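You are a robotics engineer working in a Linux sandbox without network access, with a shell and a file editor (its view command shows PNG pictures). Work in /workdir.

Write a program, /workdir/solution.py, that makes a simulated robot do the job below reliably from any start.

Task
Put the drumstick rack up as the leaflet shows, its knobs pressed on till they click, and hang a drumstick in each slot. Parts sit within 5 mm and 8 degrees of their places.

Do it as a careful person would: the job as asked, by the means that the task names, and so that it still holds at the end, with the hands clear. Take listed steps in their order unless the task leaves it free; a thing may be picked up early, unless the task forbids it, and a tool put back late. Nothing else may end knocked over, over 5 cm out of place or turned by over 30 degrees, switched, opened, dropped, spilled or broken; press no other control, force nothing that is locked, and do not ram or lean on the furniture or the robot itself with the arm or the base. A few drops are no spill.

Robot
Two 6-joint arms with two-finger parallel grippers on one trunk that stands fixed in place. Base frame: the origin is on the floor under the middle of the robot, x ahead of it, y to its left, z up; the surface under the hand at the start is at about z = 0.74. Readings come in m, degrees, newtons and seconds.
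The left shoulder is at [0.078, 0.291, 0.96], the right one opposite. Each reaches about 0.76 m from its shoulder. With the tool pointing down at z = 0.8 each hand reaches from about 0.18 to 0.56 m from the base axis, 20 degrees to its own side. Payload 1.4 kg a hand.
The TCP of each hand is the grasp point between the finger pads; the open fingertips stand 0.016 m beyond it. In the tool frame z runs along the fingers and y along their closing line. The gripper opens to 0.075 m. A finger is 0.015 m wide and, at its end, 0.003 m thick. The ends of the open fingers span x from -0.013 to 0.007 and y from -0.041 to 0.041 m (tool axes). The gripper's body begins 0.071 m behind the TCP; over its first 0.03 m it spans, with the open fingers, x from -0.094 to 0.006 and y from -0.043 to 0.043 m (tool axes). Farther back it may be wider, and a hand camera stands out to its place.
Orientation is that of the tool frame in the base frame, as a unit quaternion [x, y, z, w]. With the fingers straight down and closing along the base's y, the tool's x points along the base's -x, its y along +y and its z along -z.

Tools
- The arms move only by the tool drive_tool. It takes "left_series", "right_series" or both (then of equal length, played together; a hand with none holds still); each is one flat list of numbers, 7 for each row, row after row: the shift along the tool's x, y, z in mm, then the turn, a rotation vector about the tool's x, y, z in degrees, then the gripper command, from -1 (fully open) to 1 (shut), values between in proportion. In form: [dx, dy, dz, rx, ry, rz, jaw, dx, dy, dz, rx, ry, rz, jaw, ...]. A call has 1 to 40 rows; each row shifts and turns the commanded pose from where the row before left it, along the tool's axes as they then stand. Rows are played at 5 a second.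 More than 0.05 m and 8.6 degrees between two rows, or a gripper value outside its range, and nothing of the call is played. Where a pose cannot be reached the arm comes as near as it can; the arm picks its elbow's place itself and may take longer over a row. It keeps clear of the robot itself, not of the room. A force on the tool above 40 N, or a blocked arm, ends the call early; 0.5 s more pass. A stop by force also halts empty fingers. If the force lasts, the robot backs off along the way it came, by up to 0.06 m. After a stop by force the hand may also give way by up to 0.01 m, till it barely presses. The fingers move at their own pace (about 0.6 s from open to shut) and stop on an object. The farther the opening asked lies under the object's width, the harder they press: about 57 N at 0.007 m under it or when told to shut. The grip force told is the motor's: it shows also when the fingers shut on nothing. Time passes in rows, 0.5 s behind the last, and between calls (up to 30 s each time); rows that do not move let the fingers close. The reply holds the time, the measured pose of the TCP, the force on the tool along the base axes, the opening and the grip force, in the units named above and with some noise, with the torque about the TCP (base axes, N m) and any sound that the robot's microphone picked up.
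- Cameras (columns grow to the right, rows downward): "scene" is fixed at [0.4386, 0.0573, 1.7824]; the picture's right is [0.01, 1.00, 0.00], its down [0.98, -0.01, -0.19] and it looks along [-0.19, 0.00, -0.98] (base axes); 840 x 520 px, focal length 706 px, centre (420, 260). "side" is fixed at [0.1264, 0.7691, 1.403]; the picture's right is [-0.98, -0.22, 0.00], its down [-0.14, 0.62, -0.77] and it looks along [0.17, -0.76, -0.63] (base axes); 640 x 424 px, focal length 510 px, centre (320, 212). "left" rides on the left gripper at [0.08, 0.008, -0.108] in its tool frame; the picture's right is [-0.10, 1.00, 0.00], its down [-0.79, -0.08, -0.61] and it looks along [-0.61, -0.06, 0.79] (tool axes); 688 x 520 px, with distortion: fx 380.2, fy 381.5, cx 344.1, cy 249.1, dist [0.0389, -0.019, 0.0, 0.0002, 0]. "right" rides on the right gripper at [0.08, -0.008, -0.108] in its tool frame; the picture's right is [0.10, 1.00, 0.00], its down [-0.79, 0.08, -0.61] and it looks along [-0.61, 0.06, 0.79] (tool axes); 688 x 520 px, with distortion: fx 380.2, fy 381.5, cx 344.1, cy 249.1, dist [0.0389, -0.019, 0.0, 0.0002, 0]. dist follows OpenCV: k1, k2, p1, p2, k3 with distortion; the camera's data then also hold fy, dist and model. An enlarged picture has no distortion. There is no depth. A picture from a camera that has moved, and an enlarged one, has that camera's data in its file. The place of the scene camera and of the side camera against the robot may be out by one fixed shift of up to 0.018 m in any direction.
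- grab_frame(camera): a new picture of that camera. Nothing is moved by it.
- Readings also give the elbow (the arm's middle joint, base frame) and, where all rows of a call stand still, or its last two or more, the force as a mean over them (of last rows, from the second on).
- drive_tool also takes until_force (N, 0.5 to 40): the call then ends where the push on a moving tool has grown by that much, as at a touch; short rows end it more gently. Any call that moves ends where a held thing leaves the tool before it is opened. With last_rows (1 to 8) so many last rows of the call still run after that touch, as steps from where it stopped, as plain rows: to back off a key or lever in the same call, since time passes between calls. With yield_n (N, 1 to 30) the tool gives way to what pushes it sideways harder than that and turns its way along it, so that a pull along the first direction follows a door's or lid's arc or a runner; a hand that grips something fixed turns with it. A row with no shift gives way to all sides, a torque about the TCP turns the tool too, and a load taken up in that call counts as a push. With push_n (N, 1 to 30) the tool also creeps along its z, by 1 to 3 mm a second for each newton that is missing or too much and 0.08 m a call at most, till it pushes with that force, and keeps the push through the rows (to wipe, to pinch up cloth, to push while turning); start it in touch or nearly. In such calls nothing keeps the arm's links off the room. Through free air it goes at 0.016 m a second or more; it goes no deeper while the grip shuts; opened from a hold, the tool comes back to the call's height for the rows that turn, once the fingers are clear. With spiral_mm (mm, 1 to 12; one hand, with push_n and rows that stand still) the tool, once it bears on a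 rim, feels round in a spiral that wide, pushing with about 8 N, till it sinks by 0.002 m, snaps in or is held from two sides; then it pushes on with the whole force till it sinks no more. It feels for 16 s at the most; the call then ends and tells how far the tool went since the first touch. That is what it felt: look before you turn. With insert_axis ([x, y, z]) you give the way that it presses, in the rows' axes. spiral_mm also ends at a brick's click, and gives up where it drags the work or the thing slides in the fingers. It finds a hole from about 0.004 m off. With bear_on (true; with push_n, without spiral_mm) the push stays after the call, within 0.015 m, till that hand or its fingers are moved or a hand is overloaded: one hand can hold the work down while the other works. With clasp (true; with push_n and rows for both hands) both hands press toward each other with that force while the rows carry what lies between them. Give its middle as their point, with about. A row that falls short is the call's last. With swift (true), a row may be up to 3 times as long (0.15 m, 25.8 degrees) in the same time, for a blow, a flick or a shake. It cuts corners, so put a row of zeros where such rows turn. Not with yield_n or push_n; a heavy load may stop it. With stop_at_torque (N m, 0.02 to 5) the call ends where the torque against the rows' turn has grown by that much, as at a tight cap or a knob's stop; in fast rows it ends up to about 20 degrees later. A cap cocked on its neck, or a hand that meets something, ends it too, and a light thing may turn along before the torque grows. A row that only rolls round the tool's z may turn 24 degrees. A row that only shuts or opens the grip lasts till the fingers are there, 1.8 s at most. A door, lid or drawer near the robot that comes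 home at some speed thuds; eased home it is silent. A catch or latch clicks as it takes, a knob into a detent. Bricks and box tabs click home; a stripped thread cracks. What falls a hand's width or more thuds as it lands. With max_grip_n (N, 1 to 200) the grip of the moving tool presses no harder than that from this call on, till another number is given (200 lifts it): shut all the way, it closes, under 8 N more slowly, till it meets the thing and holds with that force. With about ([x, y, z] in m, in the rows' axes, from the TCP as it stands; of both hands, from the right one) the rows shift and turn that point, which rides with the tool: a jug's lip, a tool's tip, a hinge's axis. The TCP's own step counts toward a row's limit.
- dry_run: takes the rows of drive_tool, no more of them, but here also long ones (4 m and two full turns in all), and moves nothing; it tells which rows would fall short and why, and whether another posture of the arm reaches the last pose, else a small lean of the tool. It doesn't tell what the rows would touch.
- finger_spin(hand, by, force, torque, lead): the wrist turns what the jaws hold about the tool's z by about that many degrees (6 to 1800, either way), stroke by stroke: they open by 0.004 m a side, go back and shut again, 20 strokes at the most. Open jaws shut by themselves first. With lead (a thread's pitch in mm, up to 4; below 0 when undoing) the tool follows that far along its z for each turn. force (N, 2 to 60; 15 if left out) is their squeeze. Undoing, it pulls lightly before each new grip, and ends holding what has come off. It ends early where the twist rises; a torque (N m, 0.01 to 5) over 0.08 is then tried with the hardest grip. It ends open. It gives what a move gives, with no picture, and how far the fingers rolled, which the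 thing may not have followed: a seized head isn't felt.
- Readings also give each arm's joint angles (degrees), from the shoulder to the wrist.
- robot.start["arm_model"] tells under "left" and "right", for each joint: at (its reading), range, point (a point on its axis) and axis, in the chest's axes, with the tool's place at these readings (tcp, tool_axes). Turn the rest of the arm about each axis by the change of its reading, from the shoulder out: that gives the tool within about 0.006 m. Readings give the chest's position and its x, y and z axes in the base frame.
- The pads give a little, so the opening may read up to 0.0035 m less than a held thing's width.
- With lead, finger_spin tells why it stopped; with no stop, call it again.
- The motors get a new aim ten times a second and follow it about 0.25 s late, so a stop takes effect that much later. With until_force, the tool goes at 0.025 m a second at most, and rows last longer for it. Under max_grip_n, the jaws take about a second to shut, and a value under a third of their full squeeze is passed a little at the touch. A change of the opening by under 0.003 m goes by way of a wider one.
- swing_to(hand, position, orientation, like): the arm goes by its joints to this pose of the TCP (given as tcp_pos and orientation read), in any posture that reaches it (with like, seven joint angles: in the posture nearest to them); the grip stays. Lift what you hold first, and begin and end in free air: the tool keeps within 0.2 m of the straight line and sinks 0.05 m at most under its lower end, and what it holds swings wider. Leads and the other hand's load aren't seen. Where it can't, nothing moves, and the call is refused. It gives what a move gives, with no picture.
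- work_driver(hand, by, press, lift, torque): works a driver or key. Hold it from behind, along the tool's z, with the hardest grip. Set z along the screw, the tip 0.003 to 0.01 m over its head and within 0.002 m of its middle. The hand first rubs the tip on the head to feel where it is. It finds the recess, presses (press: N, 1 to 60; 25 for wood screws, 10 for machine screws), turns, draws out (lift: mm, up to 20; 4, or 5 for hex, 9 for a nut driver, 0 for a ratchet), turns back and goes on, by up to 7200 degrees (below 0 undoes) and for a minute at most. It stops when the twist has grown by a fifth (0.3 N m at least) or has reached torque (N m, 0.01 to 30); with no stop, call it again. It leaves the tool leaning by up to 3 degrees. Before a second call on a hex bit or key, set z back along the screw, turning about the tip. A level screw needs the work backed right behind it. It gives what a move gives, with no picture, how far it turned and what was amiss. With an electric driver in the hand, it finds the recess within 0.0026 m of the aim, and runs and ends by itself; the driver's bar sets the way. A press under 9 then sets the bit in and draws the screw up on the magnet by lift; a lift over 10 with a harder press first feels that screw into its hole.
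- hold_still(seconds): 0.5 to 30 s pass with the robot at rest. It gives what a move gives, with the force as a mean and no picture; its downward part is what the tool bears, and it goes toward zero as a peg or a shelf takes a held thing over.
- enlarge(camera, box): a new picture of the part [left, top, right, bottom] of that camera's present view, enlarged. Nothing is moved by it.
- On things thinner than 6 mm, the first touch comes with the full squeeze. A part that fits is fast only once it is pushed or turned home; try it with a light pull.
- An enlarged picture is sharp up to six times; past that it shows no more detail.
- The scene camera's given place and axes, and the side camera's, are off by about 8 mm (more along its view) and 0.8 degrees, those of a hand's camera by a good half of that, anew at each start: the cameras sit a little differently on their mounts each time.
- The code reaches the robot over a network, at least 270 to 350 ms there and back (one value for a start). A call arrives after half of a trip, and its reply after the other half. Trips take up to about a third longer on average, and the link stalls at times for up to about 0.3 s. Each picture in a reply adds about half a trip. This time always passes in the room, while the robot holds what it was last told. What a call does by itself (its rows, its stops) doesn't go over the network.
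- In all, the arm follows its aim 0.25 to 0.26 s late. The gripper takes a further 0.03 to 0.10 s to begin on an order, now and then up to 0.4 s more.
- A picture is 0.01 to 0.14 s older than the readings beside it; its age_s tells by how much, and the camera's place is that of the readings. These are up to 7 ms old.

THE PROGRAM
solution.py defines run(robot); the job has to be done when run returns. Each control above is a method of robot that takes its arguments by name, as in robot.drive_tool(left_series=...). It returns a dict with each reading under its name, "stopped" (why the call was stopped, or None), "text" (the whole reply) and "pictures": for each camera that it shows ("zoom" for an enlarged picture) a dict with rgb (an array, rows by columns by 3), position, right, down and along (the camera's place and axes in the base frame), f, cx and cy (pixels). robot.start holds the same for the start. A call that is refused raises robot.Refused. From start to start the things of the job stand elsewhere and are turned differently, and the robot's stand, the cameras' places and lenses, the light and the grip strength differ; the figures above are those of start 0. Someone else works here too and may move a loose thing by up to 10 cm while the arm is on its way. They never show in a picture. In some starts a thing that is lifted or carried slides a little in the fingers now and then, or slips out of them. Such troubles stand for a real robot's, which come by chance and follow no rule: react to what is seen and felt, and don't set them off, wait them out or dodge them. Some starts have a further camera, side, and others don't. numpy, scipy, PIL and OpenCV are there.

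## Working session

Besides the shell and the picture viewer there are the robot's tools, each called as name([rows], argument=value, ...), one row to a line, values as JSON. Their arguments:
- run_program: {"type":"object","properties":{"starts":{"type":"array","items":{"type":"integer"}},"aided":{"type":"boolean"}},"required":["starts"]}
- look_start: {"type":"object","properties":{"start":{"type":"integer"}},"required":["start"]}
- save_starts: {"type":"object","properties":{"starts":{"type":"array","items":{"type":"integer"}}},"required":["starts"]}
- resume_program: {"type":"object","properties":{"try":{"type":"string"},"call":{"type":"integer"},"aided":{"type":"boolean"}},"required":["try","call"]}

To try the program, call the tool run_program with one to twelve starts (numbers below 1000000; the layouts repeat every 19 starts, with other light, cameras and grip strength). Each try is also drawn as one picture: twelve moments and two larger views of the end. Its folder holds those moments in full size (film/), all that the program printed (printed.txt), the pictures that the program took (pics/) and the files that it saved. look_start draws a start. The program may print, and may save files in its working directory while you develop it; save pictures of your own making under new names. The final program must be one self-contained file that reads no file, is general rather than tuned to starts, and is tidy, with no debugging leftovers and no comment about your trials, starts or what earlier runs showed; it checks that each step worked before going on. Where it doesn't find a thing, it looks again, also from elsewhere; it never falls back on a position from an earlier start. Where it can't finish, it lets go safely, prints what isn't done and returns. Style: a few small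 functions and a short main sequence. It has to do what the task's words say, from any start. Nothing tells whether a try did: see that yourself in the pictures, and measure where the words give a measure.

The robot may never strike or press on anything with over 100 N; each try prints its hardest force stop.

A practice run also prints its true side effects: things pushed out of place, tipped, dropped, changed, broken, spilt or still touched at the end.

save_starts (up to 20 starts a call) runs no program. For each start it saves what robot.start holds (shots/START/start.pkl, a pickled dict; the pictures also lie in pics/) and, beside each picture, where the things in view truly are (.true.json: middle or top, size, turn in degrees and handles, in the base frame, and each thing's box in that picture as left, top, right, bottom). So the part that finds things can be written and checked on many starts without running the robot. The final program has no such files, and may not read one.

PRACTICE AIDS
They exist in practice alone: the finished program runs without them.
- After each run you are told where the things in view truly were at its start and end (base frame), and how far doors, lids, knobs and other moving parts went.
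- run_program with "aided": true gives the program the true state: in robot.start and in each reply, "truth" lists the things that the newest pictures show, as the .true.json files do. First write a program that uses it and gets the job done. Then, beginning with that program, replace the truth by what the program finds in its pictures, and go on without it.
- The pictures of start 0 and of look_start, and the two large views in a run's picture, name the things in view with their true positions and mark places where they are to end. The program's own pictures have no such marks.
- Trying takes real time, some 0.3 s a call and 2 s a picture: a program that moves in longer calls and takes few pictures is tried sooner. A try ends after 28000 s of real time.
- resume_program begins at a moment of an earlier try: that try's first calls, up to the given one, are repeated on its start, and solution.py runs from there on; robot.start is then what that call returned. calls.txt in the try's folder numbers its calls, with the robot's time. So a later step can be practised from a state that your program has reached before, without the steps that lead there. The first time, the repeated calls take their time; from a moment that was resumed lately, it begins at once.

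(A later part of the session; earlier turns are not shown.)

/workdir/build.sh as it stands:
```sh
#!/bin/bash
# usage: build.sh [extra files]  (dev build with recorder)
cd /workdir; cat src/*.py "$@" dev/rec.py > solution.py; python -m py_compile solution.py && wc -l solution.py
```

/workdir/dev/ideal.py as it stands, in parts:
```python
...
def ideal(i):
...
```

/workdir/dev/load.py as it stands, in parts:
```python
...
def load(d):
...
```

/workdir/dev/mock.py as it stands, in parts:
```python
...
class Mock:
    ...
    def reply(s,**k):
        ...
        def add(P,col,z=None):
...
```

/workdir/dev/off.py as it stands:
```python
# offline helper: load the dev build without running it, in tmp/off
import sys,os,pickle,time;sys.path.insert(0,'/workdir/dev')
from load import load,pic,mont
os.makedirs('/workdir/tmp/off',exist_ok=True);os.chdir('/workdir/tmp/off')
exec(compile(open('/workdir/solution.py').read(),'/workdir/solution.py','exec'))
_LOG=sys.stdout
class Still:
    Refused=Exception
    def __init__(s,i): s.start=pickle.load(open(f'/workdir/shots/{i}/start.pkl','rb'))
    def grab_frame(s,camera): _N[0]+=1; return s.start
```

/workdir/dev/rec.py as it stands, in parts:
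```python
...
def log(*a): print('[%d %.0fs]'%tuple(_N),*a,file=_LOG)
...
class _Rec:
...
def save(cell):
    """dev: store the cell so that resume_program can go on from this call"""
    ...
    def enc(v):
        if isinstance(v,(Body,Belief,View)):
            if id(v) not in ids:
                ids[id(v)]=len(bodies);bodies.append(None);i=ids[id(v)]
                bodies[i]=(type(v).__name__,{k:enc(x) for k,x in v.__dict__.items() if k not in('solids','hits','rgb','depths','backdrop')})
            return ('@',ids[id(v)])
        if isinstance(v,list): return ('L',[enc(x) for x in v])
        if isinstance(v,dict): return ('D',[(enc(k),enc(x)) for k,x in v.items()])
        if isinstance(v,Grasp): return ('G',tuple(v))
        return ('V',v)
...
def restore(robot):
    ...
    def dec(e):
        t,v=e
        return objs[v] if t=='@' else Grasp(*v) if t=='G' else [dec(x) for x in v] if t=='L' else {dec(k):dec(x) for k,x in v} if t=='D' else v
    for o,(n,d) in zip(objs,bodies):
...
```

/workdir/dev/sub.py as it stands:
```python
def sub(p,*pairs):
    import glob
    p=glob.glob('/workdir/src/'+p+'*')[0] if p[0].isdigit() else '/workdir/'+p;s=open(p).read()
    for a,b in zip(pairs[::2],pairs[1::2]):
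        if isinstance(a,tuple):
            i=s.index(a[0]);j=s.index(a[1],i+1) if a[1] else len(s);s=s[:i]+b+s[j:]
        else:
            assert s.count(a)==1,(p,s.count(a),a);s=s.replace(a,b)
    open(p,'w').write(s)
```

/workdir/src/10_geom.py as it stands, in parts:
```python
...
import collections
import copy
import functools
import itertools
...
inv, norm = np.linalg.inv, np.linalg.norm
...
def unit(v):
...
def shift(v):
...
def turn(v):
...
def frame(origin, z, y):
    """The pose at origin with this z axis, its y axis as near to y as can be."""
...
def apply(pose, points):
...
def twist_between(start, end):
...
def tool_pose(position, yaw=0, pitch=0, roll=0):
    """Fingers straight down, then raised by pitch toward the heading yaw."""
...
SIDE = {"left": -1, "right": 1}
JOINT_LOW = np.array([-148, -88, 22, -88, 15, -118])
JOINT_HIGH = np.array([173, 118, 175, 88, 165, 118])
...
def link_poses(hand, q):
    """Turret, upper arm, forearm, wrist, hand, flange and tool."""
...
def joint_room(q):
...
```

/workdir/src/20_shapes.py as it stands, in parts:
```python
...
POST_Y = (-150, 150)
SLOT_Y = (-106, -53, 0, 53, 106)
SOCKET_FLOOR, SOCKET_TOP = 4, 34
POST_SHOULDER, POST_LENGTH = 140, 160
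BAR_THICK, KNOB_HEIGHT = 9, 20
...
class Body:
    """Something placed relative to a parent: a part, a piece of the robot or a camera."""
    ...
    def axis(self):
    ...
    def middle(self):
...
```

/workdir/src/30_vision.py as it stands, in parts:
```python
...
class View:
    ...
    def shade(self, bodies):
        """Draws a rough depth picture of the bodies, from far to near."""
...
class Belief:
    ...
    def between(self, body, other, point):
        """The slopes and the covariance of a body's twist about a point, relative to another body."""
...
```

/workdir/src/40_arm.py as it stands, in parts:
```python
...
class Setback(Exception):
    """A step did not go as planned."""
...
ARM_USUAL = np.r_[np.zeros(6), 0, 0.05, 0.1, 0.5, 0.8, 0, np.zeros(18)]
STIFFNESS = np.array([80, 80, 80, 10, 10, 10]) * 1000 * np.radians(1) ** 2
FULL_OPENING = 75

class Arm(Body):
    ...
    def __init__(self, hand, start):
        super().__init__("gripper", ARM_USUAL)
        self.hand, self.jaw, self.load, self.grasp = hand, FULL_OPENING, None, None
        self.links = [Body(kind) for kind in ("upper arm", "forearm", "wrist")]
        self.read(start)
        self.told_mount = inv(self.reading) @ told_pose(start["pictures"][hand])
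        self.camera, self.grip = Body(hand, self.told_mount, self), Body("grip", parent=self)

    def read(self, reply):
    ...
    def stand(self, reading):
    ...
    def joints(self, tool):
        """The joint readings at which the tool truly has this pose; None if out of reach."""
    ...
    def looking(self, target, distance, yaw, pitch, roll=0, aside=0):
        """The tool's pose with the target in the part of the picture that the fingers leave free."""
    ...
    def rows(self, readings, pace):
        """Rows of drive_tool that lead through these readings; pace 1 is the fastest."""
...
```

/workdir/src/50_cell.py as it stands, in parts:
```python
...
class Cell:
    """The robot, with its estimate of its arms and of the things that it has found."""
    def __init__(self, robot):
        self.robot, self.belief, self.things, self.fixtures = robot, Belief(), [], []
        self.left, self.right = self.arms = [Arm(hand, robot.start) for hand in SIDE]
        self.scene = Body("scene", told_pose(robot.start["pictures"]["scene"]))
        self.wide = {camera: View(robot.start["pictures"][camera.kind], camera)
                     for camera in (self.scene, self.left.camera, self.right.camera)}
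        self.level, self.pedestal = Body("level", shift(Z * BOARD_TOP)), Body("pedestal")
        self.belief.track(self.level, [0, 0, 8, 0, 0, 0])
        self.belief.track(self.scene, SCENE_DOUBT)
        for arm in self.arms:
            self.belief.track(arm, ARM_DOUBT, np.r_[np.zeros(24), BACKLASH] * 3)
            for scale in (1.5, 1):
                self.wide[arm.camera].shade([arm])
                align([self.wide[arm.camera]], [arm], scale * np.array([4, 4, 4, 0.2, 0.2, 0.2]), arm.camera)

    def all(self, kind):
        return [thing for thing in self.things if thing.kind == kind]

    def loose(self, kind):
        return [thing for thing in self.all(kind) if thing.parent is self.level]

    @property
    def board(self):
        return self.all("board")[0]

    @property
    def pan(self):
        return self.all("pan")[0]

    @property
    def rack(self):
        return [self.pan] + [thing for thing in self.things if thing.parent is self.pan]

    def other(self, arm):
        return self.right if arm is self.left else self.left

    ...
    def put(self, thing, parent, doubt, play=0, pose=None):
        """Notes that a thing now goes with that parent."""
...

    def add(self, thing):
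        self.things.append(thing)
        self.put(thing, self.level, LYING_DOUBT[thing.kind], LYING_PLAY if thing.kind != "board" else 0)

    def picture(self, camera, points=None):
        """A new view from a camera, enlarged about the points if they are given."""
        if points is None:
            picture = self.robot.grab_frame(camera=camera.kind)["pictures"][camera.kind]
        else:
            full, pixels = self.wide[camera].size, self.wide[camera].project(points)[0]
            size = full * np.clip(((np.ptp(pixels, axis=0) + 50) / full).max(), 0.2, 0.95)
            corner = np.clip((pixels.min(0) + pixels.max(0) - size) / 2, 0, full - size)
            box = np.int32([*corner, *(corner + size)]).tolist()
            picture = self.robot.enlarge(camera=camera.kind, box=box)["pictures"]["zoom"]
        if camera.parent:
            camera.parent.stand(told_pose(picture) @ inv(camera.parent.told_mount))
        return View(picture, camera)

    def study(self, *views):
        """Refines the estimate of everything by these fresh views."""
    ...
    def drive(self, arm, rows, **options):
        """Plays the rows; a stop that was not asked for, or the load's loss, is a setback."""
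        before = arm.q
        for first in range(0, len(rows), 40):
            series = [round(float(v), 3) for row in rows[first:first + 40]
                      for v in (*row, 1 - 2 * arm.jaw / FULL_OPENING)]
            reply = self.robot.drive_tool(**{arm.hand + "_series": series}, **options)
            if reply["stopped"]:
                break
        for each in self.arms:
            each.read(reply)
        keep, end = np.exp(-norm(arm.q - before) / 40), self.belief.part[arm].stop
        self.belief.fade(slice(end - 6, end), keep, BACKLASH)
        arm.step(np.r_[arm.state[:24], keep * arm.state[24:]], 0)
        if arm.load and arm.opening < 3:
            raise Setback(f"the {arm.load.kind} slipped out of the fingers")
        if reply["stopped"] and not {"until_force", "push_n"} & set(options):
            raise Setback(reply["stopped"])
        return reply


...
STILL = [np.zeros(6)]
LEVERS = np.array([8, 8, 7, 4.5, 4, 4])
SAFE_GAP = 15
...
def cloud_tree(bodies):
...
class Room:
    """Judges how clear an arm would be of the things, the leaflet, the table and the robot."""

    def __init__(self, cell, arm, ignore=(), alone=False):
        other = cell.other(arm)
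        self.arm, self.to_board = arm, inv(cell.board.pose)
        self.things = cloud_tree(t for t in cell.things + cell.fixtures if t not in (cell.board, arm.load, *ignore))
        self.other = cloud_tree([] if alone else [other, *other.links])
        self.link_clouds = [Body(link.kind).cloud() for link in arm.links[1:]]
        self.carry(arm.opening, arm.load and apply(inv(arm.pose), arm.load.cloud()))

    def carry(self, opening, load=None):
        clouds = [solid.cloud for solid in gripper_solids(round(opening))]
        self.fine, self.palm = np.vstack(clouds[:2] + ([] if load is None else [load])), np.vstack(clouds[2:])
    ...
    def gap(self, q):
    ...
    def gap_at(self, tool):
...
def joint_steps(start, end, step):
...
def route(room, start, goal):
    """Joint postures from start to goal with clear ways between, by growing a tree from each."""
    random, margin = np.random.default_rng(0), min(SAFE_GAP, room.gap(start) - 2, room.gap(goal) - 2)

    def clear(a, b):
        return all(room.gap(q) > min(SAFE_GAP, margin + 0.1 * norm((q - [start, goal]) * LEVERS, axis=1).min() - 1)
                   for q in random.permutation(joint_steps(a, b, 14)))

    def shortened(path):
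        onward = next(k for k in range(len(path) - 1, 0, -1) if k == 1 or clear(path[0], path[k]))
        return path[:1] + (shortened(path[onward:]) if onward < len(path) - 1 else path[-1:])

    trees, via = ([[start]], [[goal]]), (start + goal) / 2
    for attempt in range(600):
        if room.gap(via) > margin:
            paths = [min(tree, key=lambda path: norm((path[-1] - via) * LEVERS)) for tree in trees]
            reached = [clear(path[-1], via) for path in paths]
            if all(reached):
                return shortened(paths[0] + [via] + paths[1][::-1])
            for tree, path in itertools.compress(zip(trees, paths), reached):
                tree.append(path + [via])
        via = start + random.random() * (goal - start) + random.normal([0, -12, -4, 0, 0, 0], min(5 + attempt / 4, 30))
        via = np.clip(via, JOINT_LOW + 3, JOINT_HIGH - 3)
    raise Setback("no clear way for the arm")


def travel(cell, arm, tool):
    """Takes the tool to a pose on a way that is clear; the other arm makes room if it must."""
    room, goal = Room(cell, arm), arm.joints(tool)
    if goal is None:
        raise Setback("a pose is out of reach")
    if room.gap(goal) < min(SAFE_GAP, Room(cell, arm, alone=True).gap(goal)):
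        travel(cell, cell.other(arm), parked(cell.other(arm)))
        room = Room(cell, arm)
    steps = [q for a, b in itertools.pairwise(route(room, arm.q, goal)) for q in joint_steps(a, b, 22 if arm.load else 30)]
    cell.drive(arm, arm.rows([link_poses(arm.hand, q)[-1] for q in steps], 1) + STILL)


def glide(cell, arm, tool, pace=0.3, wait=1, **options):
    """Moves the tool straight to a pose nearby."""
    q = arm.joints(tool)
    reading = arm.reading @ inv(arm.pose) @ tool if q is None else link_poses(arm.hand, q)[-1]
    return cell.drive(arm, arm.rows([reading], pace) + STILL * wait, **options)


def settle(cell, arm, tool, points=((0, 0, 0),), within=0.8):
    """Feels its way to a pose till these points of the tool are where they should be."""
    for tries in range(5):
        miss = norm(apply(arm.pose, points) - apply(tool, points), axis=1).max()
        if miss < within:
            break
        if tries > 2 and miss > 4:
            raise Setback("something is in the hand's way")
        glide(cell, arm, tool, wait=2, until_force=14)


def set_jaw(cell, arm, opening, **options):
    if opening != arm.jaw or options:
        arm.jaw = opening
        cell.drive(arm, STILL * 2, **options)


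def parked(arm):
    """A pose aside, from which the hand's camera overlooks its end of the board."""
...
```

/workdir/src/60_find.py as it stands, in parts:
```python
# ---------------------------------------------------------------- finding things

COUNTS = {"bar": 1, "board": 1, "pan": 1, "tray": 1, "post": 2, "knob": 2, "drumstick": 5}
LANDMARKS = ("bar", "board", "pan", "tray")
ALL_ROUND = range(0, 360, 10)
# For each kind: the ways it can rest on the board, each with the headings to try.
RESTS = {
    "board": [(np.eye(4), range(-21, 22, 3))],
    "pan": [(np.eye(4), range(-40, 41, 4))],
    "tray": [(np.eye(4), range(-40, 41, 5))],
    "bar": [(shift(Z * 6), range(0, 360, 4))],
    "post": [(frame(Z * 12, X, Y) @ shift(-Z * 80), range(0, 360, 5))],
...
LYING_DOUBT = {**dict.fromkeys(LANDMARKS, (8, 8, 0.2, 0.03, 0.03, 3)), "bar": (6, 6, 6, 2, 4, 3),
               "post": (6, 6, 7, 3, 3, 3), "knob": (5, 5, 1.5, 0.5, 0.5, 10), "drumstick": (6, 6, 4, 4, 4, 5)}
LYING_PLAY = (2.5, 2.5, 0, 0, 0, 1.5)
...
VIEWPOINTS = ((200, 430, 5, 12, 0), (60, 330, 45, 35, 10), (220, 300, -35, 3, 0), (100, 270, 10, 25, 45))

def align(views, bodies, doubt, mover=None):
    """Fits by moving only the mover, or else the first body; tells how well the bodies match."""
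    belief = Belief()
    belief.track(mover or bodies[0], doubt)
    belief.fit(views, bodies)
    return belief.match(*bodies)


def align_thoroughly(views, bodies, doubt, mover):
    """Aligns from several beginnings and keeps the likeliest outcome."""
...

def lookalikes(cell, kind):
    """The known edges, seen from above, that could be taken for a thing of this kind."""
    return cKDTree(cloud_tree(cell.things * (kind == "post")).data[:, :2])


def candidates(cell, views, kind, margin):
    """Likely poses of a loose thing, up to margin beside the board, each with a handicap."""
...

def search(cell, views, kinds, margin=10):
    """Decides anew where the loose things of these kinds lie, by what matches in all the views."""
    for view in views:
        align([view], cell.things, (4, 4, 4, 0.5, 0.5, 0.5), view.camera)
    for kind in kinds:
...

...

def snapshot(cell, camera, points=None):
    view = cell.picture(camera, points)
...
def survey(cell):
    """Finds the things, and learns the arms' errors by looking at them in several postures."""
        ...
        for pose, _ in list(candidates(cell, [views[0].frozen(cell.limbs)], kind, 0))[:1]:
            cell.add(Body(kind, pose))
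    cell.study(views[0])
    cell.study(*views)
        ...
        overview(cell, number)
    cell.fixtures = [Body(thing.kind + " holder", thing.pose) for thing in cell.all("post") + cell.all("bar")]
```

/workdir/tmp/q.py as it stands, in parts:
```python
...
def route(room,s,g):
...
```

```bash
cd /workdir; cat > src/70_handle.py <<'E'
# ---------------------------------------------------------------- picking up and putting down

# The place on the thing and its width there, how much wider the fingers open, the hand's turn
# relative to the thing as it lies, how far toward the fingertips the place lies, and, if the
# thing is to swing down in a light grip as it is lifted, the hand's pitch when it hangs.
Grasp = collections.namedtuple("Grasp", "place width spare yaw pitch depth hang", defaults=[0])
Choice = collections.namedtuple("Choice", "ease arm thing grasp", defaults=[0, None, None, None])

PITCHES = (-38, -30, -24, -20, -17, -14, -11, -8, -5, 0, 6, 12, 20, 28, 37, 46)
GRASP_RANGES = {
    "post": [(np.outer((80, 90, 70, 99, 60), Z), [12], [16], (0, 180), PITCHES, (8.5, 12.5))],
    "bar": [([(-11, 26.5, 4.5), (-11, -26.5, 4.5)], [35], [13], (0, 180), PITCHES, (8, 13.5)),
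            ([(0, 26.5, 4.5), (0, -26.5, 4.5)], [48], [13], (90, -90), PITCHES, (9, 13.5))],
    "knob": [([Z * 11], [22], [14], range(0, 360, 15), PITCHES, [9])],
    "drumstick": [([Z], [24], [9], (0, 180), PITCHES, [8], (15, 25, 35))],
}
LIFT, HOIST = shift(Z * 45), shift(Z * 145)
LIGHT_GRIP, FULL_GRIP = 4, 200
GRIP_DOUBT, GRIP_PLAY, GRIP_SLIDE = (2, 0.6, 2, 1.5, 5, 1.5), (2, 0.2, 2, 0.5, 4, 0.5), (6, 0.3, 6, 1, 10, 1)


def upright(thing):
    return abs(thing.axis[2]) > 0.7


def liking(grasp):
    return (1 - abs(grasp.pitch) / 200) * (1 - grasp.hang / 400) * 8 / grasp.depth


def grasps(thing):
    """The grasps that suit a thing as it lies, the best liked first."""
    options = [Grasp(*values) for ranges in GRASP_RANGES[thing.kind] for values in itertools.product(*ranges)]
    options = [g._replace(hang=0) for g in options] if upright(thing) else [g for g in options if g.yaw % 180 == 0]
    return sorted(options, key=liking, reverse=True)


def grasp_pose(thing, grasp):
    _, across, up = thing.pose[:3, :3].T
    if not upright(thing):
        across, up = np.cross(Z, up), Z - up[2] * up * (not grasp.hang)
    return (frame(thing.point(*grasp.place), up * np.sign(up[2]), across)
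            @ tool_pose(0, grasp.yaw, grasp.pitch) @ shift(-Z * grasp.depth))


def lifted(thing, grasp):
    """The tool's pose once the thing has been picked up, and that pose as seen from the thing."""
    if not grasp.hang:
        return LIFT @ grasp_pose(thing, grasp), inv(thing.pose) @ grasp_pose(thing, grasp)
    return (HOIST @ grasp_pose(thing, grasp._replace(pitch=grasp.hang)),
            tool_pose(grasp.place, 0, grasp.hang) @ shift(-Z * grasp.depth))


def ease(room, tools, least):
    """How comfortably the tool can take all these poses; zero if no more than the least asked."""
    postures, worst = [], 14
    for tool in tools:
        postures.append(room.arm.joints(tool))
        if postures[-1] is None or (worst := min(worst, joint_room(postures[-1]))) <= least:
            return 0
    for q in postures[::-1]:
        if (worst := min(worst, 3 * room.gap(q))) <= least:
            return 0
    return worst


def best_way(room, ways, hold, least=0):
    """The easiest of some ways of the held thing, with its ease; the hand leaves upward."""
    best = 0, None
    for way in ways:
        best = max(best, (ease(room, [*way, LIFT @ way[-1]] @ hold, max(best[0], least)), way), key=lambda e: e[0])
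    return best


def choose_grasp(cell, things, ways, least=1.5):
    """The easiest choice for picking one of the things up and taking it along one of the ways."""
    best = Choice()
    for thing, arm in itertools.product(things, cell.arms):
        room, luck = Room(cell, arm, [thing], alone=True), 0.7 ** cell.misses[thing]
        for grasp in grasps(thing):
            tool, (raised, hold) = grasp_pose(thing, grasp), lifted(thing, grasp)
            needed = max(best.ease / luck, least) / liking(grasp)
            room.carry(grasp.width + (-4 if grasp.hang else grasp.spare))
            if picking := ease(room, [raised, LIFT @ tool, tool], needed):
                if placing := best_way(room, ways, hold, needed)[0]:
                    best = Choice(min(picking, placing) * liking(grasp) * luck, arm, thing, grasp)
    log("grasp", best[0], best[1] and (best[1].hand, best[2].kind, best[2].point()), best[3] and tuple(best[3]))
    return best


def check_load(cell, arm, *cameras):
    """Looks at the held thing, which may have slid in the fingers."""
    views = [cell.picture(camera) for camera in (arm.camera, *cameras)]
    if has_strayed(cell, views[:1], arm.load, arm.grip, GRIP_SLIDE):
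        cell.put(arm.grip, arm, GRIP_DOUBT, GRIP_PLAY)
    confirm(cell, [arm.load], *views)


def take_hold(cell, arm, thing, grasp):
    """Grips a thing, looking at it on the way in."""
    cell.misses[thing] += 1
    arm.jaw, arm.grasp = grasp.width + grasp.spare, grasp
    approach(cell, arm, [LIFT @ grasp_pose(thing, grasp), grasp_pose(thing, grasp), lifted(thing, grasp)[0]])
    for height, within in ((27, 5), (0, 1)):
        view = cell.picture(arm.camera)
        if thing in cell.loose(thing.kind) and has_strayed(cell, [view], thing, thing, LYING_DOUBT[thing.kind]):
            cell.put(thing, cell.level, LYING_DOUBT[thing.kind], LYING_PLAY)
        confirm(cell, [thing], view)
        settle(cell, arm, shift(Z * height) @ grasp_pose(thing, grasp), within)
    log("at grasp", twist_between(arm.pose, grasp_pose(thing, grasp)), arm.force)
    set_jaw(cell, arm, 0, max_grip_n=LIGHT_GRIP if grasp.hang else FULL_GRIP)
    log("opening", arm.opening, arm.force)
    if not -5 < arm.opening - grasp.width < 2.5:
        raise Setback(f"the fingers missed the {thing.kind}")
    arm.load, cell.misses[thing] = thing, 0
    cell.put(arm.grip, arm, GRIP_DOUBT, GRIP_PLAY, arm.pose @ shift(Z * grasp.depth))
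    cell.put(thing, arm.grip, np.zeros(6), pose=arm.pose @ inv(lifted(thing, grasp)[1]))


def pick(cell, arm, thing, grasp):
    rise = inv(grasp_pose(thing, grasp)) @ lifted(thing, grasp)[0]
    take_hold(cell, arm, thing, grasp)
    glide(cell, arm, arm.pose @ rise, pace=0.2, wait=3)
    if grasp.hang:
        set_jaw(cell, arm, 0, max_grip_n=FULL_GRIP)
    check_load(cell, arm)


def holding(arm, pose):
    """The tool's pose at which the held thing has this pose."""
    return pose @ inv(arm.load.pose) @ arm.pose


def carry_to(cell, arm, ways):
    """Brings the held thing to the beginning of the easiest of the ways, and returns that way."""
    room = Room(cell, arm, alone=True).carry(arm.grasp.width + arm.grasp.spare)
    _, way = best_way(room, ways, holding(arm, np.eye(4)))
    if way is None:
        raise Setback(f"the {arm.load.kind} cannot be brought to its place in this grip")
    approach(cell, arm, holding(arm, way))
    return way


def let_go(cell, arm):
    arm.load = None
    set_jaw(cell, arm, arm.grasp.width + arm.grasp.spare)
    glide(cell, arm, LIFT @ arm.pose, pace=0.2)


def free_places(cell, thing, near):
    """Poses in which a thing could rest clear of all else, those near a point first."""
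    kind, places = thing.kind, []
    others = cKDTree(cloud_tree(t for t in [*cell.things, *cell.fixtures, cell.pedestal] if t is not thing).data[:, :2])
    spots = apply(cell.board.pose, list(itertools.product(range(-105, 106, 30), range(-405, 406, 30), [0])))
    spots = spots[(np.abs(apply(inv(cell.pan.pose), spots)[:, :2]) > (60, 172)).any(1)]
    for (rest, yaws), point in itertools.product(RESTS[kind][:2], spots):
        for yaw in range(0, 360, 45) if len(yaws) > 1 else yaws:
            cloud = Body(kind, pose := shift(point) @ turn(Z * yaw) @ rest).cloud()
            if others.query(cloud[::7, :2], distance_upper_bound=25)[0].min() > 25:
                places.append(shift(Z * (point[2] - cloud[:, 2].min())) @ pose)
    jitter = np.random.default_rng(0)
    return sorted(places, key=lambda pose: norm(pose[:3, 3] - near) - 300 * pose[2, 2] + jitter.normal(0, 50))


def ways_down(kind, place):
    return [np.array([LIFT @ place, shift(Z * 3) @ place]) @ turn(Z * spin) for spin in SPINS[kind]]


def put_down(cell, arm, places):
    thing = arm.load
    way = carry_to(cell, arm, [way for place in places for way in ways_down(thing.kind, place)])
    cell.study(cell.picture(arm.camera))
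    with contextlib.suppress(Setback):
        settle(cell, arm, holding(arm, way[-1]), 2)
    cell.put(thing, cell.level, LYING_DOUBT[thing.kind], LYING_PLAY)
    let_go(cell, arm)


def relay(cell, thing, ways):
    """Moves a thing to where it is easily picked up for these ways; tells whether that was possible."""
    cell.things.remove(thing)
    for place in free_places(cell, thing, ways[0][0][:3, 3] * (0.7, 0.3, 1))[:40]:
        choice = choose_grasp(cell, [thing], ways_down(thing.kind, place), 3)
        if choice.arm and choose_grasp(cell, [Body(thing.kind, place)], ways, 4).arm:
            cell.things.append(thing)
            pick(cell, *choice[1:])
            put_down(cell, choice.arm, [place])
            return True
    cell.things.append(thing)
    return False


def fetch(cell, kind, ways):
    """Picks up a loose thing of this kind, so that it can go along one of the ways; returns the arm."""
    if not cell.loose(kind):
        raise Setback(f"no loose {kind} is to be seen")
    choice = choose_grasp(cell, cell.loose(kind), ways)
    if choice.ease < 4 * 0.7 ** cell.misses[choice.thing] and relay(cell, choice.thing or cell.loose(kind)[0], ways):
        choice = choose_grasp(cell, cell.loose(kind), ways)
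    if not choice.arm:
        raise Setback(f"no {kind} can be reached")
    pick(cell, *choice[1:])
    return choice.arm


E
cat > src/80_build.py <<'E'
# ---------------------------------------------------------------- watching a fit

def watch(cell, arm, target, doubt, sweep):
    """Takes a hand's camera to where a look at the target will shrink this doubt the most.

    It keeps out of the way of the other arm, which is going to shift by the offsets in sweep.
    """
    room, other = Room(cell, arm).carry(FULL_OPENING), cell.other(arm)
    room.other = cKDTree(np.vstack([room.other.data + offset for offset in sweep]))
    screens = cloud_tree([other, *other.links, *(t for t in cell.things if t not in cell.rack)])
    options = []
    for view in itertools.product((200, 260, 340, 430), range(-135, 136, 15), range(5, 70, 15), [0], (-0.5, 0, 0.5)):
        tool = arm.looking(target, *view)
        if (q := arm.joints(tool)) is not None and joint_room(q) > 3:
            sight = apply(tool, arm.camera.state[:3, 3]) - target
            left = inv(inv(doubt) + (np.eye(3) - np.outer(unit(sight), unit(sight))) * (1000 / norm(sight)) ** 2)
            options.append((np.sqrt(np.diag(left) @ [1, 1, 0.5]) + norm((q - arm.q) * LEVERS) / 8000, q, tool, sight))
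    for _, q, tool, sight in sorted(options, key=lambda option: option[0]):
        line = np.linspace(target, target + sight, 50)
        if (screens.query(line)[0] > np.linspace(4, 25, 50)).all() and room.gap(q) > 18:
            arm.jaw = FULL_OPENING
            log("watch", arm.hand, "from", sight)
            return travel(cell, arm, tool)
    raise Setback("no place to look from")


def sight_in(cell, arm, base, targets, tolerance, sweep):
    """Looks with both hands till the held thing's place is well known at these points of the base."""
    helper = cell.other(arm)
    check_load(cell, arm)
    for looks in range(3):
        doubts = [(point, cell.belief.between(arm.load, base, point)[1][:3, :3]) for point in targets]
        point, doubt = max(doubts, key=lambda entry: np.trace(entry[1]))
        log("doubt", np.sqrt(np.diag(doubt)))
        if looks and np.trace(doubt[:2, :2]) < tolerance ** 2:
            break
        watch(cell, helper, point, doubt, sweep)
        confirm(cell, cell.rack, cell.picture(helper.camera))
        confirm(cell, [arm.load], cell.picture(helper.camera, point + 10 * Z + 40 * np.r_[np.eye(3), -np.eye(3)]))


# ---------------------------------------------------------------- putting the rack up

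def line_up(cell, arm, seat):
    """Carries the held thing to the mouth of its seat; returns the rest of its way, seen from there."""
    fitting, origin = FITTINGS[seat.kind], seat.pose(cell)
    way = inv(origin) @ carry_to(cell, arm, seat.ways(cell))
    sweep = apply(origin, way[:, :3, 3]) - apply(origin, way[0, :3, 3])
    sight_in(cell, arm, seat.base(cell), apply(origin, fitting.mouths), fitting.tolerance, sweep)
    guide(cell, arm, seat, way[1], 1.5)
    check_load(cell, arm, cell.other(arm).camera)
    guide(cell, arm, seat, way[2], 1.3 * fitting.tolerance)
    return way


def guide(cell, arm, seat, pose, within):
    """Feels the held thing's way to a pose as seen from its seat."""
    points = apply(inv(holding(arm, np.eye(4))), np.array(FITTINGS[seat.kind].mouths) * Y)
    try: #DEV
     settle(cell, arm, holding(arm, seat.pose(cell) @ pose), within, points)
    finally: log("guide", pose[:3, 3], twist_between(seat.pose(cell) @ pose, arm.load.pose), "F", arm.force) #DEV


def press_home(cell, arm):
    """Presses the held knob down till it clicks, or else as hard as is safe, and eases off again."""
    for _ in range(6):
        if cell.sounds or arm.force[2] > 25:
            break
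        glide(cell, arm, shift(-Z * 3.5) @ arm.pose, pace=0.05, wait=2)
        log("press", arm.force)
    if arm.force[2] > 8:
        glide(cell, arm, shift(Z * arm.force[2] / 4) @ arm.pose, pace=0.1)


def put_in(cell, arm, seat, way):
    """Moves the held thing into its seat; if it does not go in, it is drawn back."""
    cell.sounds.clear()
    try:
        for pose in way[3:]:
            guide(cell, arm, seat, pose, 2)
        if seat.kind == "knob":
            press_home(cell, arm)
        check_load(cell, arm, cell.other(arm).camera)
        log("misfit", seat.misfit(cell, arm.load, way[-1][:3, 3]), cell.belief.match(*cell.rack, benefit=1))
        if seat.misfit(cell, arm.load, way[-1][:3, 3]) > 8 or cell.belief.match(*cell.rack, benefit=1) < 0.4:
            raise Setback(f"the {seat.kind} did not go into its place")
    except Setback:
        for pose in way[2::-1] if arm.opening > 3 else []:
            guide(cell, arm, seat, pose, 4)
        raise


def check_seated(cell, seat, thing):
    views = [cell.picture(arm.camera) for arm in cell.arms]
    if has_strayed(cell, views, thing, thing, FITTINGS[seat.kind].stray):
        seat.hold(cell, thing, thing.pose)
    confirm(cell, [thing], *views)
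    log("INSTALLED", seat, seat.misfit(cell, thing), twist_between(seat.pose(cell), thing.pose))


def install(cell, seat):
    """Brings a thing to its seat, or sets one right that is nearly there."""
    arm = next((arm for arm in cell.arms if arm.load), None)
    if not arm and seat.occupant(cell):
        choice = choose_grasp(cell, [seat.occupant(cell)], [way[-1:] for way in seat.ways(cell)], 0)
        if not (arm := choice.arm):
            raise Setback(f"the {seat.kind} cannot be set right")
        take_hold(cell, *choice[1:])
        way = inv(seat.pose(cell)) @ min(seat.ways(cell), key=lambda way: norm(way[-1] - arm.load.pose))
        way[3:] = way[-1]
    else:
        arm = arm or fetch(cell, seat.kind, seat.ways(cell))
        way = line_up(cell, arm, seat)
    put_in(cell, arm, seat, way)
    thing = arm.load
    seat.hold(cell, thing, seat.pose(cell) @ shift(-way[-1][:3, 3]) @ way[-1])
    cell.fitted.add(thing)
    let_go(cell, arm)
    check_seated(cell, seat, thing)


def back_off(cell):
    """Notes what has slipped away, opens fingers that hold nothing, and lifts the hands clear."""
    for arm in cell.arms:
        if arm.load and arm.opening < 3:
            cell.things.remove(arm.load)
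            arm.load = None
        if not arm.load and not arm.jaw:
            set_jaw(cell, arm, min(arm.opening + arm.grasp.spare, FULL_OPENING))
        if Room(cell, arm).gap(arm.q) < SAFE_GAP:
            glide(cell, arm, LIFT @ arm.pose, pace=0.2, until_force=15)


def empty_hands(cell):
    for arm in (arm for arm in cell.arms if arm.load):
        put_down(cell, arm, free_places(cell, arm.load, arm.point())[:150])


def open_seats(cell):
    return [seat for seat in SEATS if not seat.done(cell)]


def assemble(cell):
    """Works through the seats in the leaflet's order, looking anew after each setback and at the end."""
    setbacks, unsure = collections.Counter(), False
    while unsure or open_seats(cell):
        seat = next(iter(open_seats(cell)), None)
        try:
            if unsure:
                back_off(cell)
                look_again(cell)
                held = [arm.load.kind for arm in cell.arms if arm.load]
                if setbacks[seat] % 3 == 0 or held != [first.kind for first in open_seats(cell)[:1]]:
                    empty_hands(cell)
            else:
                save(cell) #DEV
                install(cell, seat)
            unsure = not unsure and not open_seats(cell)
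        except (Setback, cell.robot.Refused) as setback:
            print("Setback:", setback)
            log("SETBACK", setback)
            setbacks[seat], unsure = setbacks[seat] + 1, True
            if setbacks[seat] > 9:
                return


def withdraw(cell):
    """Leaves the hands empty and clear."""
    for step in (back_off, empty_hands):
        with contextlib.suppress(Setback):
            step(cell)
    for arm in cell.arms:
        with contextlib.suppress(Setback):
            if arm.load:
                drop = arm.load.cloud()[:, 2].min() - cell.level.point()[2]
                glide(cell, arm, shift(-Z * drop) @ arm.pose, until_force=8)
                cell.put(arm.load, cell.level, LYING_DOUBT[arm.load.kind])
                let_go(cell, arm)
            travel(cell, arm, parked(arm))


def run(robot):
    cell = restore(robot) #DEV
    if not cell: #DEV
     cell = Cell(robot)
     survey(cell)
    assemble(cell)
    withdraw(cell)
    for seat in open_seats(cell):
        print(f"Not done: the {seat.kind} {seat.y:+d} mm along the rack")
E
cat > tmp/e.py <<'E'
import sys;sys.path.insert(0,'dev')
from sub import sub
sub('10','import copy\n','import contextlib\nimport copy\n')
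sub('40','STIFFNESS = np.array([80, 80, 80, 10, 10, 10]) * 1000 * np.radians(1) ** 2\n','',
'self.load, self.grasp = hand, FULL_OPENING, None, None','self.load, self.grasp, self.trail = hand, FULL_OPENING, None, None, []')
sub('50','''        self.left, self.right = self.arms''','''        self.sounds, self.misses, self.fitted = [], collections.Counter(), set()
        self.left, self.right = self.arms''',
'''            if reply["stopped"]:
                break
''','''            self.sounds += [sound for sound in ("snap", "click") if sound in str(reply.get("heard"))]
            if reply["stopped"]:
                break
''',
'if arm.load and arm.opening < 3:\n','if arm.load and (arm.opening < 3 or "left the tool" in str(reply["stopped"])):\n            arm.opening = 0\n',
'''        self.other = cloud_tree([] if alone else [other, *other.links])
''','''        if alone:
            other = copy.copy(other)
            other.links = [Body(link.kind) for link in other.links]
            other.stand(parked(other))
        self.other = cloud_tree([other, *other.links])
''',
'''    """Judges how clear an arm would be of the things, the leaflet, the table and the robot."""
''','''    """Judges how clear an arm would be of the things, the leaflet, the table and the robot.

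    With alone, the other arm is taken to be parked.
    """
''',
'''        via = start + random.random() * (goal - start) + random.normal([0, -12, -4, 0, 0, 0], min(5 + attempt / 4, 30))
        via = np.clip(via, JOINT_LOW + 3, JOINT_HIGH - 3)
''','''        via = start + random.random() * (goal - start) + random.normal([0, -12, -4, 0, 0, 0], min(5 + attempt / 4, 30))
        via = trail.pop() if trail and attempt > 40 else np.clip(via, JOINT_LOW + 3, JOINT_HIGH - 3)
''','    trees, via = ([[start]], [[goal]]), (start + goal) / 2\n','    trees, via, trail = ([[start]], [[goal]]), (start + goal) / 2, room.arm.trail[-30:]\n',
'random, margin = np.random.default_rng(0), min','random, margin = np.random.default_rng(len(room.arm.trail)), min',
('def travel(','def glide'),'''def travel(cell, arm, tool):
    """Takes the tool to a pose on a way that is clear."""
    if (goal := arm.joints(tool)) is None:
        raise Setback("a pose is out of reach")
    path = route(Room(cell, arm), arm.q, goal)
    arm.trail += path
    steps = [q for a, b in itertools.pairwise(path) for q in joint_steps(a, b, 22 if arm.load else 30)]
    cell.drive(arm, arm.rows([link_poses(arm.hand, q)[-1] for q in steps], 1) + STILL)


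def approach(cell, arm, tools):
    """Travels to the first of some poses, after the other arm has made room for all of them."""
    room, alone, other = Room(cell, arm), Room(cell, arm, alone=True), cell.other(arm)
    if any(room.gap_at(tool) < min(2 * SAFE_GAP, alone.gap_at(tool) - 3) for tool in tools):
        travel(cell, other, parked(other))
    travel(cell, arm, tools[0])


''',
('def settle(','def set_jaw'),'''def settle(cell, arm, tool, within, points=((0, 0, 0),)):
    """Feels its way to a pose till these points of the tool are where they should be."""
    for tries in range(7):
        miss = apply(arm.pose, points) - apply(tool, points)
        if norm(miss * (1, 1, 0.6), axis=1).max() < within:
            break
        if tries > 2 and norm(miss, axis=1).max() > 2 + within:
            raise Setback("something is in the hand's way")
        glide(cell, arm, tool, pace=0.1, wait=2, until_force=14)


''')
sub('60','''# ---------------------------------------------------------------- finding things
''','''# ---------------------------------------------------------------- the rack

# How a part goes on the rack: the part that bears it and the height of its seat over that part's
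# underside; its way to the seat; the points where it enters and how well these must be known;
# how closely it sits once it is in, and how far it may stray.
Fitting = collections.namedtuple("Fitting", "base height way mouths tolerance doubt stray")
BAR_SEAT, PIN_LENGTH = SOCKET_FLOOR + POST_SHOULDER, POST_LENGTH - POST_SHOULDER
FITTINGS = {
    "post": Fitting("pan", SOCKET_FLOOR, np.outer((54, 39, 32.5, 24, 9), Z), [(0, 0, SOCKET_TOP - SOCKET_FLOOR)],
                    0.6, (0.4, 0.4, 0.3, 0.2, 0.2, 1), (0.5, 0.5, 0.5, 1, 1, 1)),
    "bar": Fitting("pan", BAR_SEAT, np.outer((50, 31, 23.5, 13, 1), Z), [(0, y, PIN_LENGTH) for y in POST_Y],
                   0.7, (1.2, 1.2, 0.4, 0.1, 0.5, 0.4), (2, 2, 1, 0.5, 1, 0.5)),
    "knob": Fitting("pan", BAR_SEAT + BAR_THICK, np.outer((36, 20, 13.5, 4), Z), [(0, 0, PIN_LENGTH - BAR_THICK)],
                    0.6, (0.8, 0.8, 1, 0.5, 0.5, 1), (1.5, 1.5, 4, 1, 1, 1)),
    "drumstick": Fitting("bar", BAR_THICK + 6, [(-64, 0, 12), (-44, 0, 7), (-32, 0, 7), (-12, 0, 7), (1, 0, 4)],
                         [(-10, 0, 0)], 1.0, (2.5, 2, 1, 2, 2, 3), (9, 1.5, 1, 3, 6, 8)),
}
SPINS = {"post": range(0, 360, 5), "bar": [0], "knob": range(0, 360, 10), "drumstick": [0, 180]}


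class Seat(collections.namedtuple("Seat", "kind y")):
    """A place on the rack for a thing of one kind, y along the rack from its middle."""

    def base(self, cell):
        return next(thing for thing in cell.rack if thing.kind == FITTINGS[self.kind].base)

    def ready(self, cell):
        return bool(cell.all("pan")) and FITTINGS[self.kind].base in [thing.kind for thing in cell.rack]

    def pose(self, cell):
        return self.base(cell).pose @ shift([0, self.y, FITTINGS[self.kind].height])

    def ways(self, cell):
        way = self.pose(cell) @ [shift(place) for place in FITTINGS[self.kind].way]
        return [way @ turn(Z * spin) for spin in SPINS[self.kind]]

    def misfit(self, cell, thing, offset=0):
        """How far a thing is from the seat, at the points where it enters."""
        points = np.array(FITTINGS[self.kind].mouths) * Y
        return norm(apply(inv(self.pose(cell)) @ thing.pose, points) - points - offset, axis=1).max()

    def occupant(self, cell):
        things = cell.rack if self.ready(cell) else []
        return next((t for t in things if t.kind == self.kind and self.misfit(cell, t) < 26), None)

    def done(self, cell):
        thing = self.occupant(cell)
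        return thing and self.misfit(cell, thing) < 4.5 and (thing in cell.fitted or self.kind != "knob")

    def hold(self, cell, thing, pose):
        cell.put(thing, cell.pan, FITTINGS[self.kind].doubt, (1, 1, 2, 2, 2, 2), pose)


SEATS = [Seat(kind, y) for kind, ys in (("post", POST_Y[::-1]), ("bar", [0]), ("knob", POST_Y), ("drumstick", SLOT_Y))
         for y in ys]


# ---------------------------------------------------------------- finding things
''','ALL_ROUND = range(0, 360, 10)\n','',
'COUNTS = {"bar": 1, "board": 1, "pan": 1, "tray": 1,','COUNTS = {"board": 1, "pan": 1, "tray": 1, "bar": 1,',
'def align(views, bodies, doubt, mover=None):','def align(views, bodies, doubt, mover=None, benefit=0):','return belief.match(*bodies)','return belief.match(*bodies, benefit=benefit)',
'def lookalikes(','''def has_strayed(cell, views, thing, mover, doubt):
    """Moves the mover, and says so, if the views show the thing clearly better some way off."""
    for view in views:
        view.shade(cell.limbs + [other for other in cell.things if other is not thing])
    before = mover.state
    near, far = align(views, [thing], np.array(doubt) / 5, mover), align_thoroughly(views, [thing], doubt, mover)
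    log("strayed?", thing.kind, round(near, 2), round(far, 2), twist_between(before, mover.state), "YES" * (far > max(near + 0.08, 0.45)))
    if far <= max(near + 0.08, 0.45):
        mover.state = before
    return mover.state is not before


def confirm(cell, things, *views):
    """Studies the views; it is a setback if they show that the things are not where they were."""
    cell.study(*views)
    if cell.belief.match(*things, benefit=1) < 0.4:
        raise Setback(f"the {things[0].kind} is not where it should be")


def lookalikes(''',
('def search(','def snapshot'),'''def sightings(cell, views, kind, margin):
    """Things of a kind that the views may show, loose or on the rack: their match, body and seat."""
    taken, fit = lookalikes(cell, kind), align_thoroughly if kind in ("pan", "tray") else align
    for pose, handicap in candidates(cell, views, kind, margin):
        thing = Body(kind, pose)
        match = fit(views, [thing], LYING_DOUBT[kind], thing)
        yield match - handicap - np.mean(taken.query(thing.cloud()[:, :2])[0] < 8) / 2, thing, None
    for seat in SEATS:
        if seat.kind == kind and seat.ready(cell):
            thing = Body(kind, seat.pose(cell))
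            yield align_thoroughly(views, [thing], FITTINGS[kind].stray, thing) - 0.05, thing, seat


def search(cell, views, kinds, margin=10):
    """Decides anew where the things of these kinds are, by what matches in all the views."""
    for view in views:
        view.shade(cell.things)
        align([view], [t for t in cell.things if t not in cell.loads], (4, 4, 4, 0.5, 0.5, 0.5), view.camera)
    for kind in kinds:
        known = [thing for thing in cell.all(kind) if thing not in cell.loads]
        for view in views:
            view.shade([thing for thing in cell.things if thing not in known])
        found = [(align(views, [thing], np.zeros(6), benefit=1) + 0.04, thing, None) for thing in known]
        cell.things = [thing for thing in cell.things if thing not in known]
        found += sightings(cell, views, kind, margin)
        log(kind, [(round(float(m), 2), *t.point().round().astype(int).tolist(), "K" * (t in known) + "S" * bool(s)) for m, t, s in sorted(found, key=lambda entry: -entry[0])][:2*COUNTS[kind]+3])
        for match, thing, seat in sorted(found, key=lambda entry: -entry[0]):
            apart = all(norm(thing.middle() - other.middle()) > 18 for other in cell.all(kind))
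            if match > (0.45 if thing in known else 0.55) and apart and len(cell.all(kind)) < COUNTS[kind]:
                cell.things.append(thing)
                if seat:
                    seat.hold(cell, thing, thing.pose)
                elif thing not in known:
                    cell.lay(thing)
        if kind in ("board", "pan") and not cell.all(kind):
            cell.things += known
        for thing in (thing for thing in cell.things if thing.parent in known):
            thing.parent = cell.pan


def overview(cell, number):
    """Frozen views of the board from one of the pairs of viewpoints, by the hands that are free."""
    aside, distance, yaw, pitch, roll = VIEWPOINTS[number]
    views = []
    for arm in (arm for arm in cell.arms if not arm.load):
        s = SIDE[arm.hand]
        tool = arm.looking(cell.board.point(20, -s * aside), distance, s * yaw, pitch, s * roll)
        if Room(cell, arm).carry(FULL_OPENING).gap_at(tool) > 2 * SAFE_GAP:
            arm.jaw = FULL_OPENING
            travel(cell, arm, tool)
            views.append(snapshot(cell, arm.camera))
    return views


''',
'''            cell.add(Body(kind, pose))
''','''            cell.things.append(Body(kind, pose))
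            cell.lay(cell.things[-1])
''',
('    cell.fixtures = [',None),'''    cell.fixtures = [Body(thing.kind + " holder", thing.pose) for thing in cell.all("post") + cell.all("bar")]


def look_again(cell):
    """Takes stock of all things, from more places and farther around while any is missing."""
    for arm in sorted(cell.arms, key=lambda arm: bool(arm.load)):
        travel(cell, arm, parked(arm))
    views = [snapshot(cell, cell.scene)]
    for number in range(len(VIEWPOINTS)):
        views += overview(cell, number)
        search(cell, views, COUNTS, margin=10 + 70 * number)
        if len(cell.things) == sum(COUNTS.values()):
            break


''')
sub('50',('    def add(self','    def picture'),'''    def lay(self, thing):
        """Notes that a thing lies loose, about where it is thought to be."""
        self.put(thing, self.level, LYING_DOUBT[thing.kind], LYING_PLAY if thing.kind != "board" else 0)

''','''    def other(self''','''    @property
    def loads(self):
        return [arm.load for arm in self.arms if arm.load]

    def other(self''')
sub('70','''            cell.put(thing, cell.level, LYING_DOUBT[thing.kind], LYING_PLAY)
        confirm''','''            cell.lay(thing)
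        confirm''','    cell.put(thing, cell.level, LYING_DOUBT[thing.kind], LYING_PLAY)\n','    cell.lay(thing)\n')
sub('80','cell.put(arm.load, cell.level, LYING_DOUBT[arm.load.kind])','cell.lay(arm.load)','[arm.load.kind for arm in cell.arms if arm.load]','[load.kind for load in cell.loads]','setbacks[seat] > 9','setbacks[seat] > 3')
sub('dev/rec.py',"        if isinstance(v,list)","        if isinstance(v,set): return ('S',[enc(x) for x in v])\n        if isinstance(v,collections.Counter): return ('V',collections.Counter())\n        if isinstance(v,list)","objs[v] if t=='@' else","objs[v] if t=='@' else {dec(x) for x in v} if t=='S' else")
E
python tmp/e.py; ./build.sh; tail -n 12 dev/mock.py
cat > tmp/plan.py <<'E'
exec(open('/workdir/dev/ideal.py').read())
_LOG=open('/dev/null','w')
for i in map(int,sys.argv[1:]):
    m,c=ideal(i);out=[];c.fixtures=[Body(t.kind+" holder",t.pose) for t in c.all("post")+c.all("bar")]
    for s in SEATS:
        t0=time.time()
        e,arm,t,g=choose_grasp(c,c.loose(s.kind),s.ways(c))
        out.append('%s%d:%s'%(s.kind[0],s.y,'%s %.0f w%d y%d p%d h%d'%(arm.hand[0].upper(),e,g[1],*g[3:5],g[6]) if arm else 'NONE')+' %.0fs'%(time.time()-t0))
        s.hold(c,t or c.loose(s.kind)[0],s.pose(c))
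    print(i,' | '.join(out))
E
python tmp/plan.py 0 1 2 12 & python tmp/plan.py 6 7 8 11; wait
```

```text
1632 solution.py
                        if len(L) and np.ptp(L[:,1])>want:
                            t.state=shift(-Y*(L[:,1].max()+L[:,1].min())/2)@inv(a.pose)@t.pose;t.parent=a;a.load=t;want=np.ptp(L[:,1])-1;s.grasps+=1;break
                    a.opening=want;a.solids=gripper_solids(round(want))
                worst=min(worst,tree.query(a.cloud(),distance_upper_bound=20)[0].min(),a.cloud()[:,2].min()-752)
                if a.load and s.grasps in s.drop and n>6: s.fall(a.load);a.load=None;a.opening=0;a.solids=gripper_solids(0);out['stopped']='dropped';break
            if worst<2: log('MOCK near miss',h,round(worst,1))
            if 'push_n' in k: out['text']='click'
        return s.reply(**out)
if __name__=='__main__':
    for i in sys.argv[1:]:
        os.system('rm -f v*.jpg');_N[:]=0,0;_LOG=open(f'log{i}.txt','w',buffering=1);m=Mock(int(i));run(m)
        print(i,'calls',_N[0],'sim s',round(m.t),[(t.kind[:4],*apply(inv(m.things[1].pose),t.point()).round().astype(int).tolist()) for t in m.things[3:]])
6 p150:R 13 w12 y0 p0 h0 3s | p-150:R 12 w12 y0 p-14 h0 1s | b0:L 12 w35 y0 p6 h0 1s | k-150:R 10 w22 y30 p0 h0 5s | k150:R 4 w22 y270 p46 h0 3s | d-106:L 6 w24 y180 p0 h25 6s | d-53:L 8 w24 y0 p0 h15 4s | d0:L 8 w24 y0 p0 h15 4s | d53:L 6 w24 y0 p0 h15 3s | d106:L 7 w24 y0 p0 h15 1s
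7 p150:R 13 w12 y0 p0 h0 3s | p-150:R 12 w12 y0 p-14 h0 3s | b0:L 12 w35 y0 p6 h0 1s | k-150:R 8 w22 y0 p-14 h0 7s | k150:L 6 w22 y300 p28 h0 4s | d-106:L 7 w24 y0 p0 h15 6s | d-53:L 7 w24 y0 p0 h15 3s | d0:L 7 w24 y0 p0 h15 3s | d53:L 6 w24 y0 p0 h15 2s | d106:L 7 w24 y180 p0 h15 1s
8 p150:R 13 w12 y0 p0 h0 5s | p-150:R 9 w12 y0 p-14 h0 3s | b0:L 12 w35 y0 p6 h0 2s | k-150:R 9 w22 y60 p-8 h0 7s | k150:L 9 w22 y270 p6 h0 6s | d-106:L 6 w24 y180 p0 h25 7s | d-53:L 8 w24 y0 p0 h15 4s | d0:L 8 w24 y0 p0 h15 4s | d53:L 6 w24 y0 p0 h15 4s | d106:L 7 w24 y0 p0 h15 2s
11 p150:R 13 w12 y0 p0 h0 3s | p-150:R 12 w12 y0 p-11 h0 2s | b0:L 12 w35 y0 p6 h0 1s | k-150:R 8 w22 y30 p-11 h0 6s | k150:L 4 w22 y330 p46 h0 3s | d-106:L 7 w24 y180 p0 h15 6s | d-53:L 7 w24 y0 p0 h15 5s | d0:L 7 w24 y0 p0 h15 3s | d53:L 6 w24 y0 p0 h15 3s | d106:L 7 w24 y0 p0 h15 1s
0 p150:R 13 w12 y0 p0 h0 2s | p-150:R 12 w12 y0 p-8 h0 2s | b0:L 10 w48 y-90 p20 h0 2s | k-150:R 11 w22 y0 p0 h0 7s | k150:L 8 w22 y270 p12 h0 5s | d-106:L 5 w24 y0 p0 h35 8s | d-53:L 6 w24 y0 p0 h25 8s | d0:L 6 w24 y0 p0 h25 5s | d53:L 6 w24 y0 p0 h15 6s | d106:L 7 w24 y0 p0 h15 1s
1 p150:R 13 w12 y0 p0 h0 4s | p-150:R 12 w12 y0 p-14 h0 2s | b0:L 12 w35 y0 p6 h0 1s | k-150:R 10 w22 y0 p-5 h0 4s | k150:L 2 w22 y30 p-17 h0 3s | d-106:L 6 w24 y180 p0 h25 5s | d-53:L 7 w24 y0 p0 h15 4s | d0:L 7 w24 y0 p0 h15 4s | d53:L 6 w24 y0 p0 h15 3s | d106:L 7 w24 y0 p0 h15 1s
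2 p150:R 13 w12 y0 p0 h0 3s | p-150:R 11 w12 y0 p-11 h0 3s | b0:L 11 w48 y90 p-17 h0 1s | k-150:R 8 w22 y45 p-11 h0 7s | k150:L 9 w22 y15 p-8 h0 5s | d-106:L 6 w24 y180 p0 h25 5s | d-53:L 7 w24 y0 p0 h15 3s | d0:L 7 w24 y0 p0 h15 3s | d53:L 6 w24 y0 p0 h15 2s | d106:L 7 w24 y180 p0 h15 1s
12 p150:R 13 w12 y0 p0 h0 2s | p-150:R 9 w12 y0 p-14 h0 2s | b0:L 10 w48 y-90 p20 h0 1s | k-150:R 10 w22 y345 p-5 h0 5s | k150:R 4 w22 y90 p46 h0 4s | d-106:L 6 w24 y180 p0 h25 6s | d-53:L 7 w24 y0 p0 h15 5s | d0:L 7 w24 y0 p0 h15 4s | d53:L 6 w24 y0 p0 h15 3s | d106:L 7 w24 y0 p0 h15 2s
```

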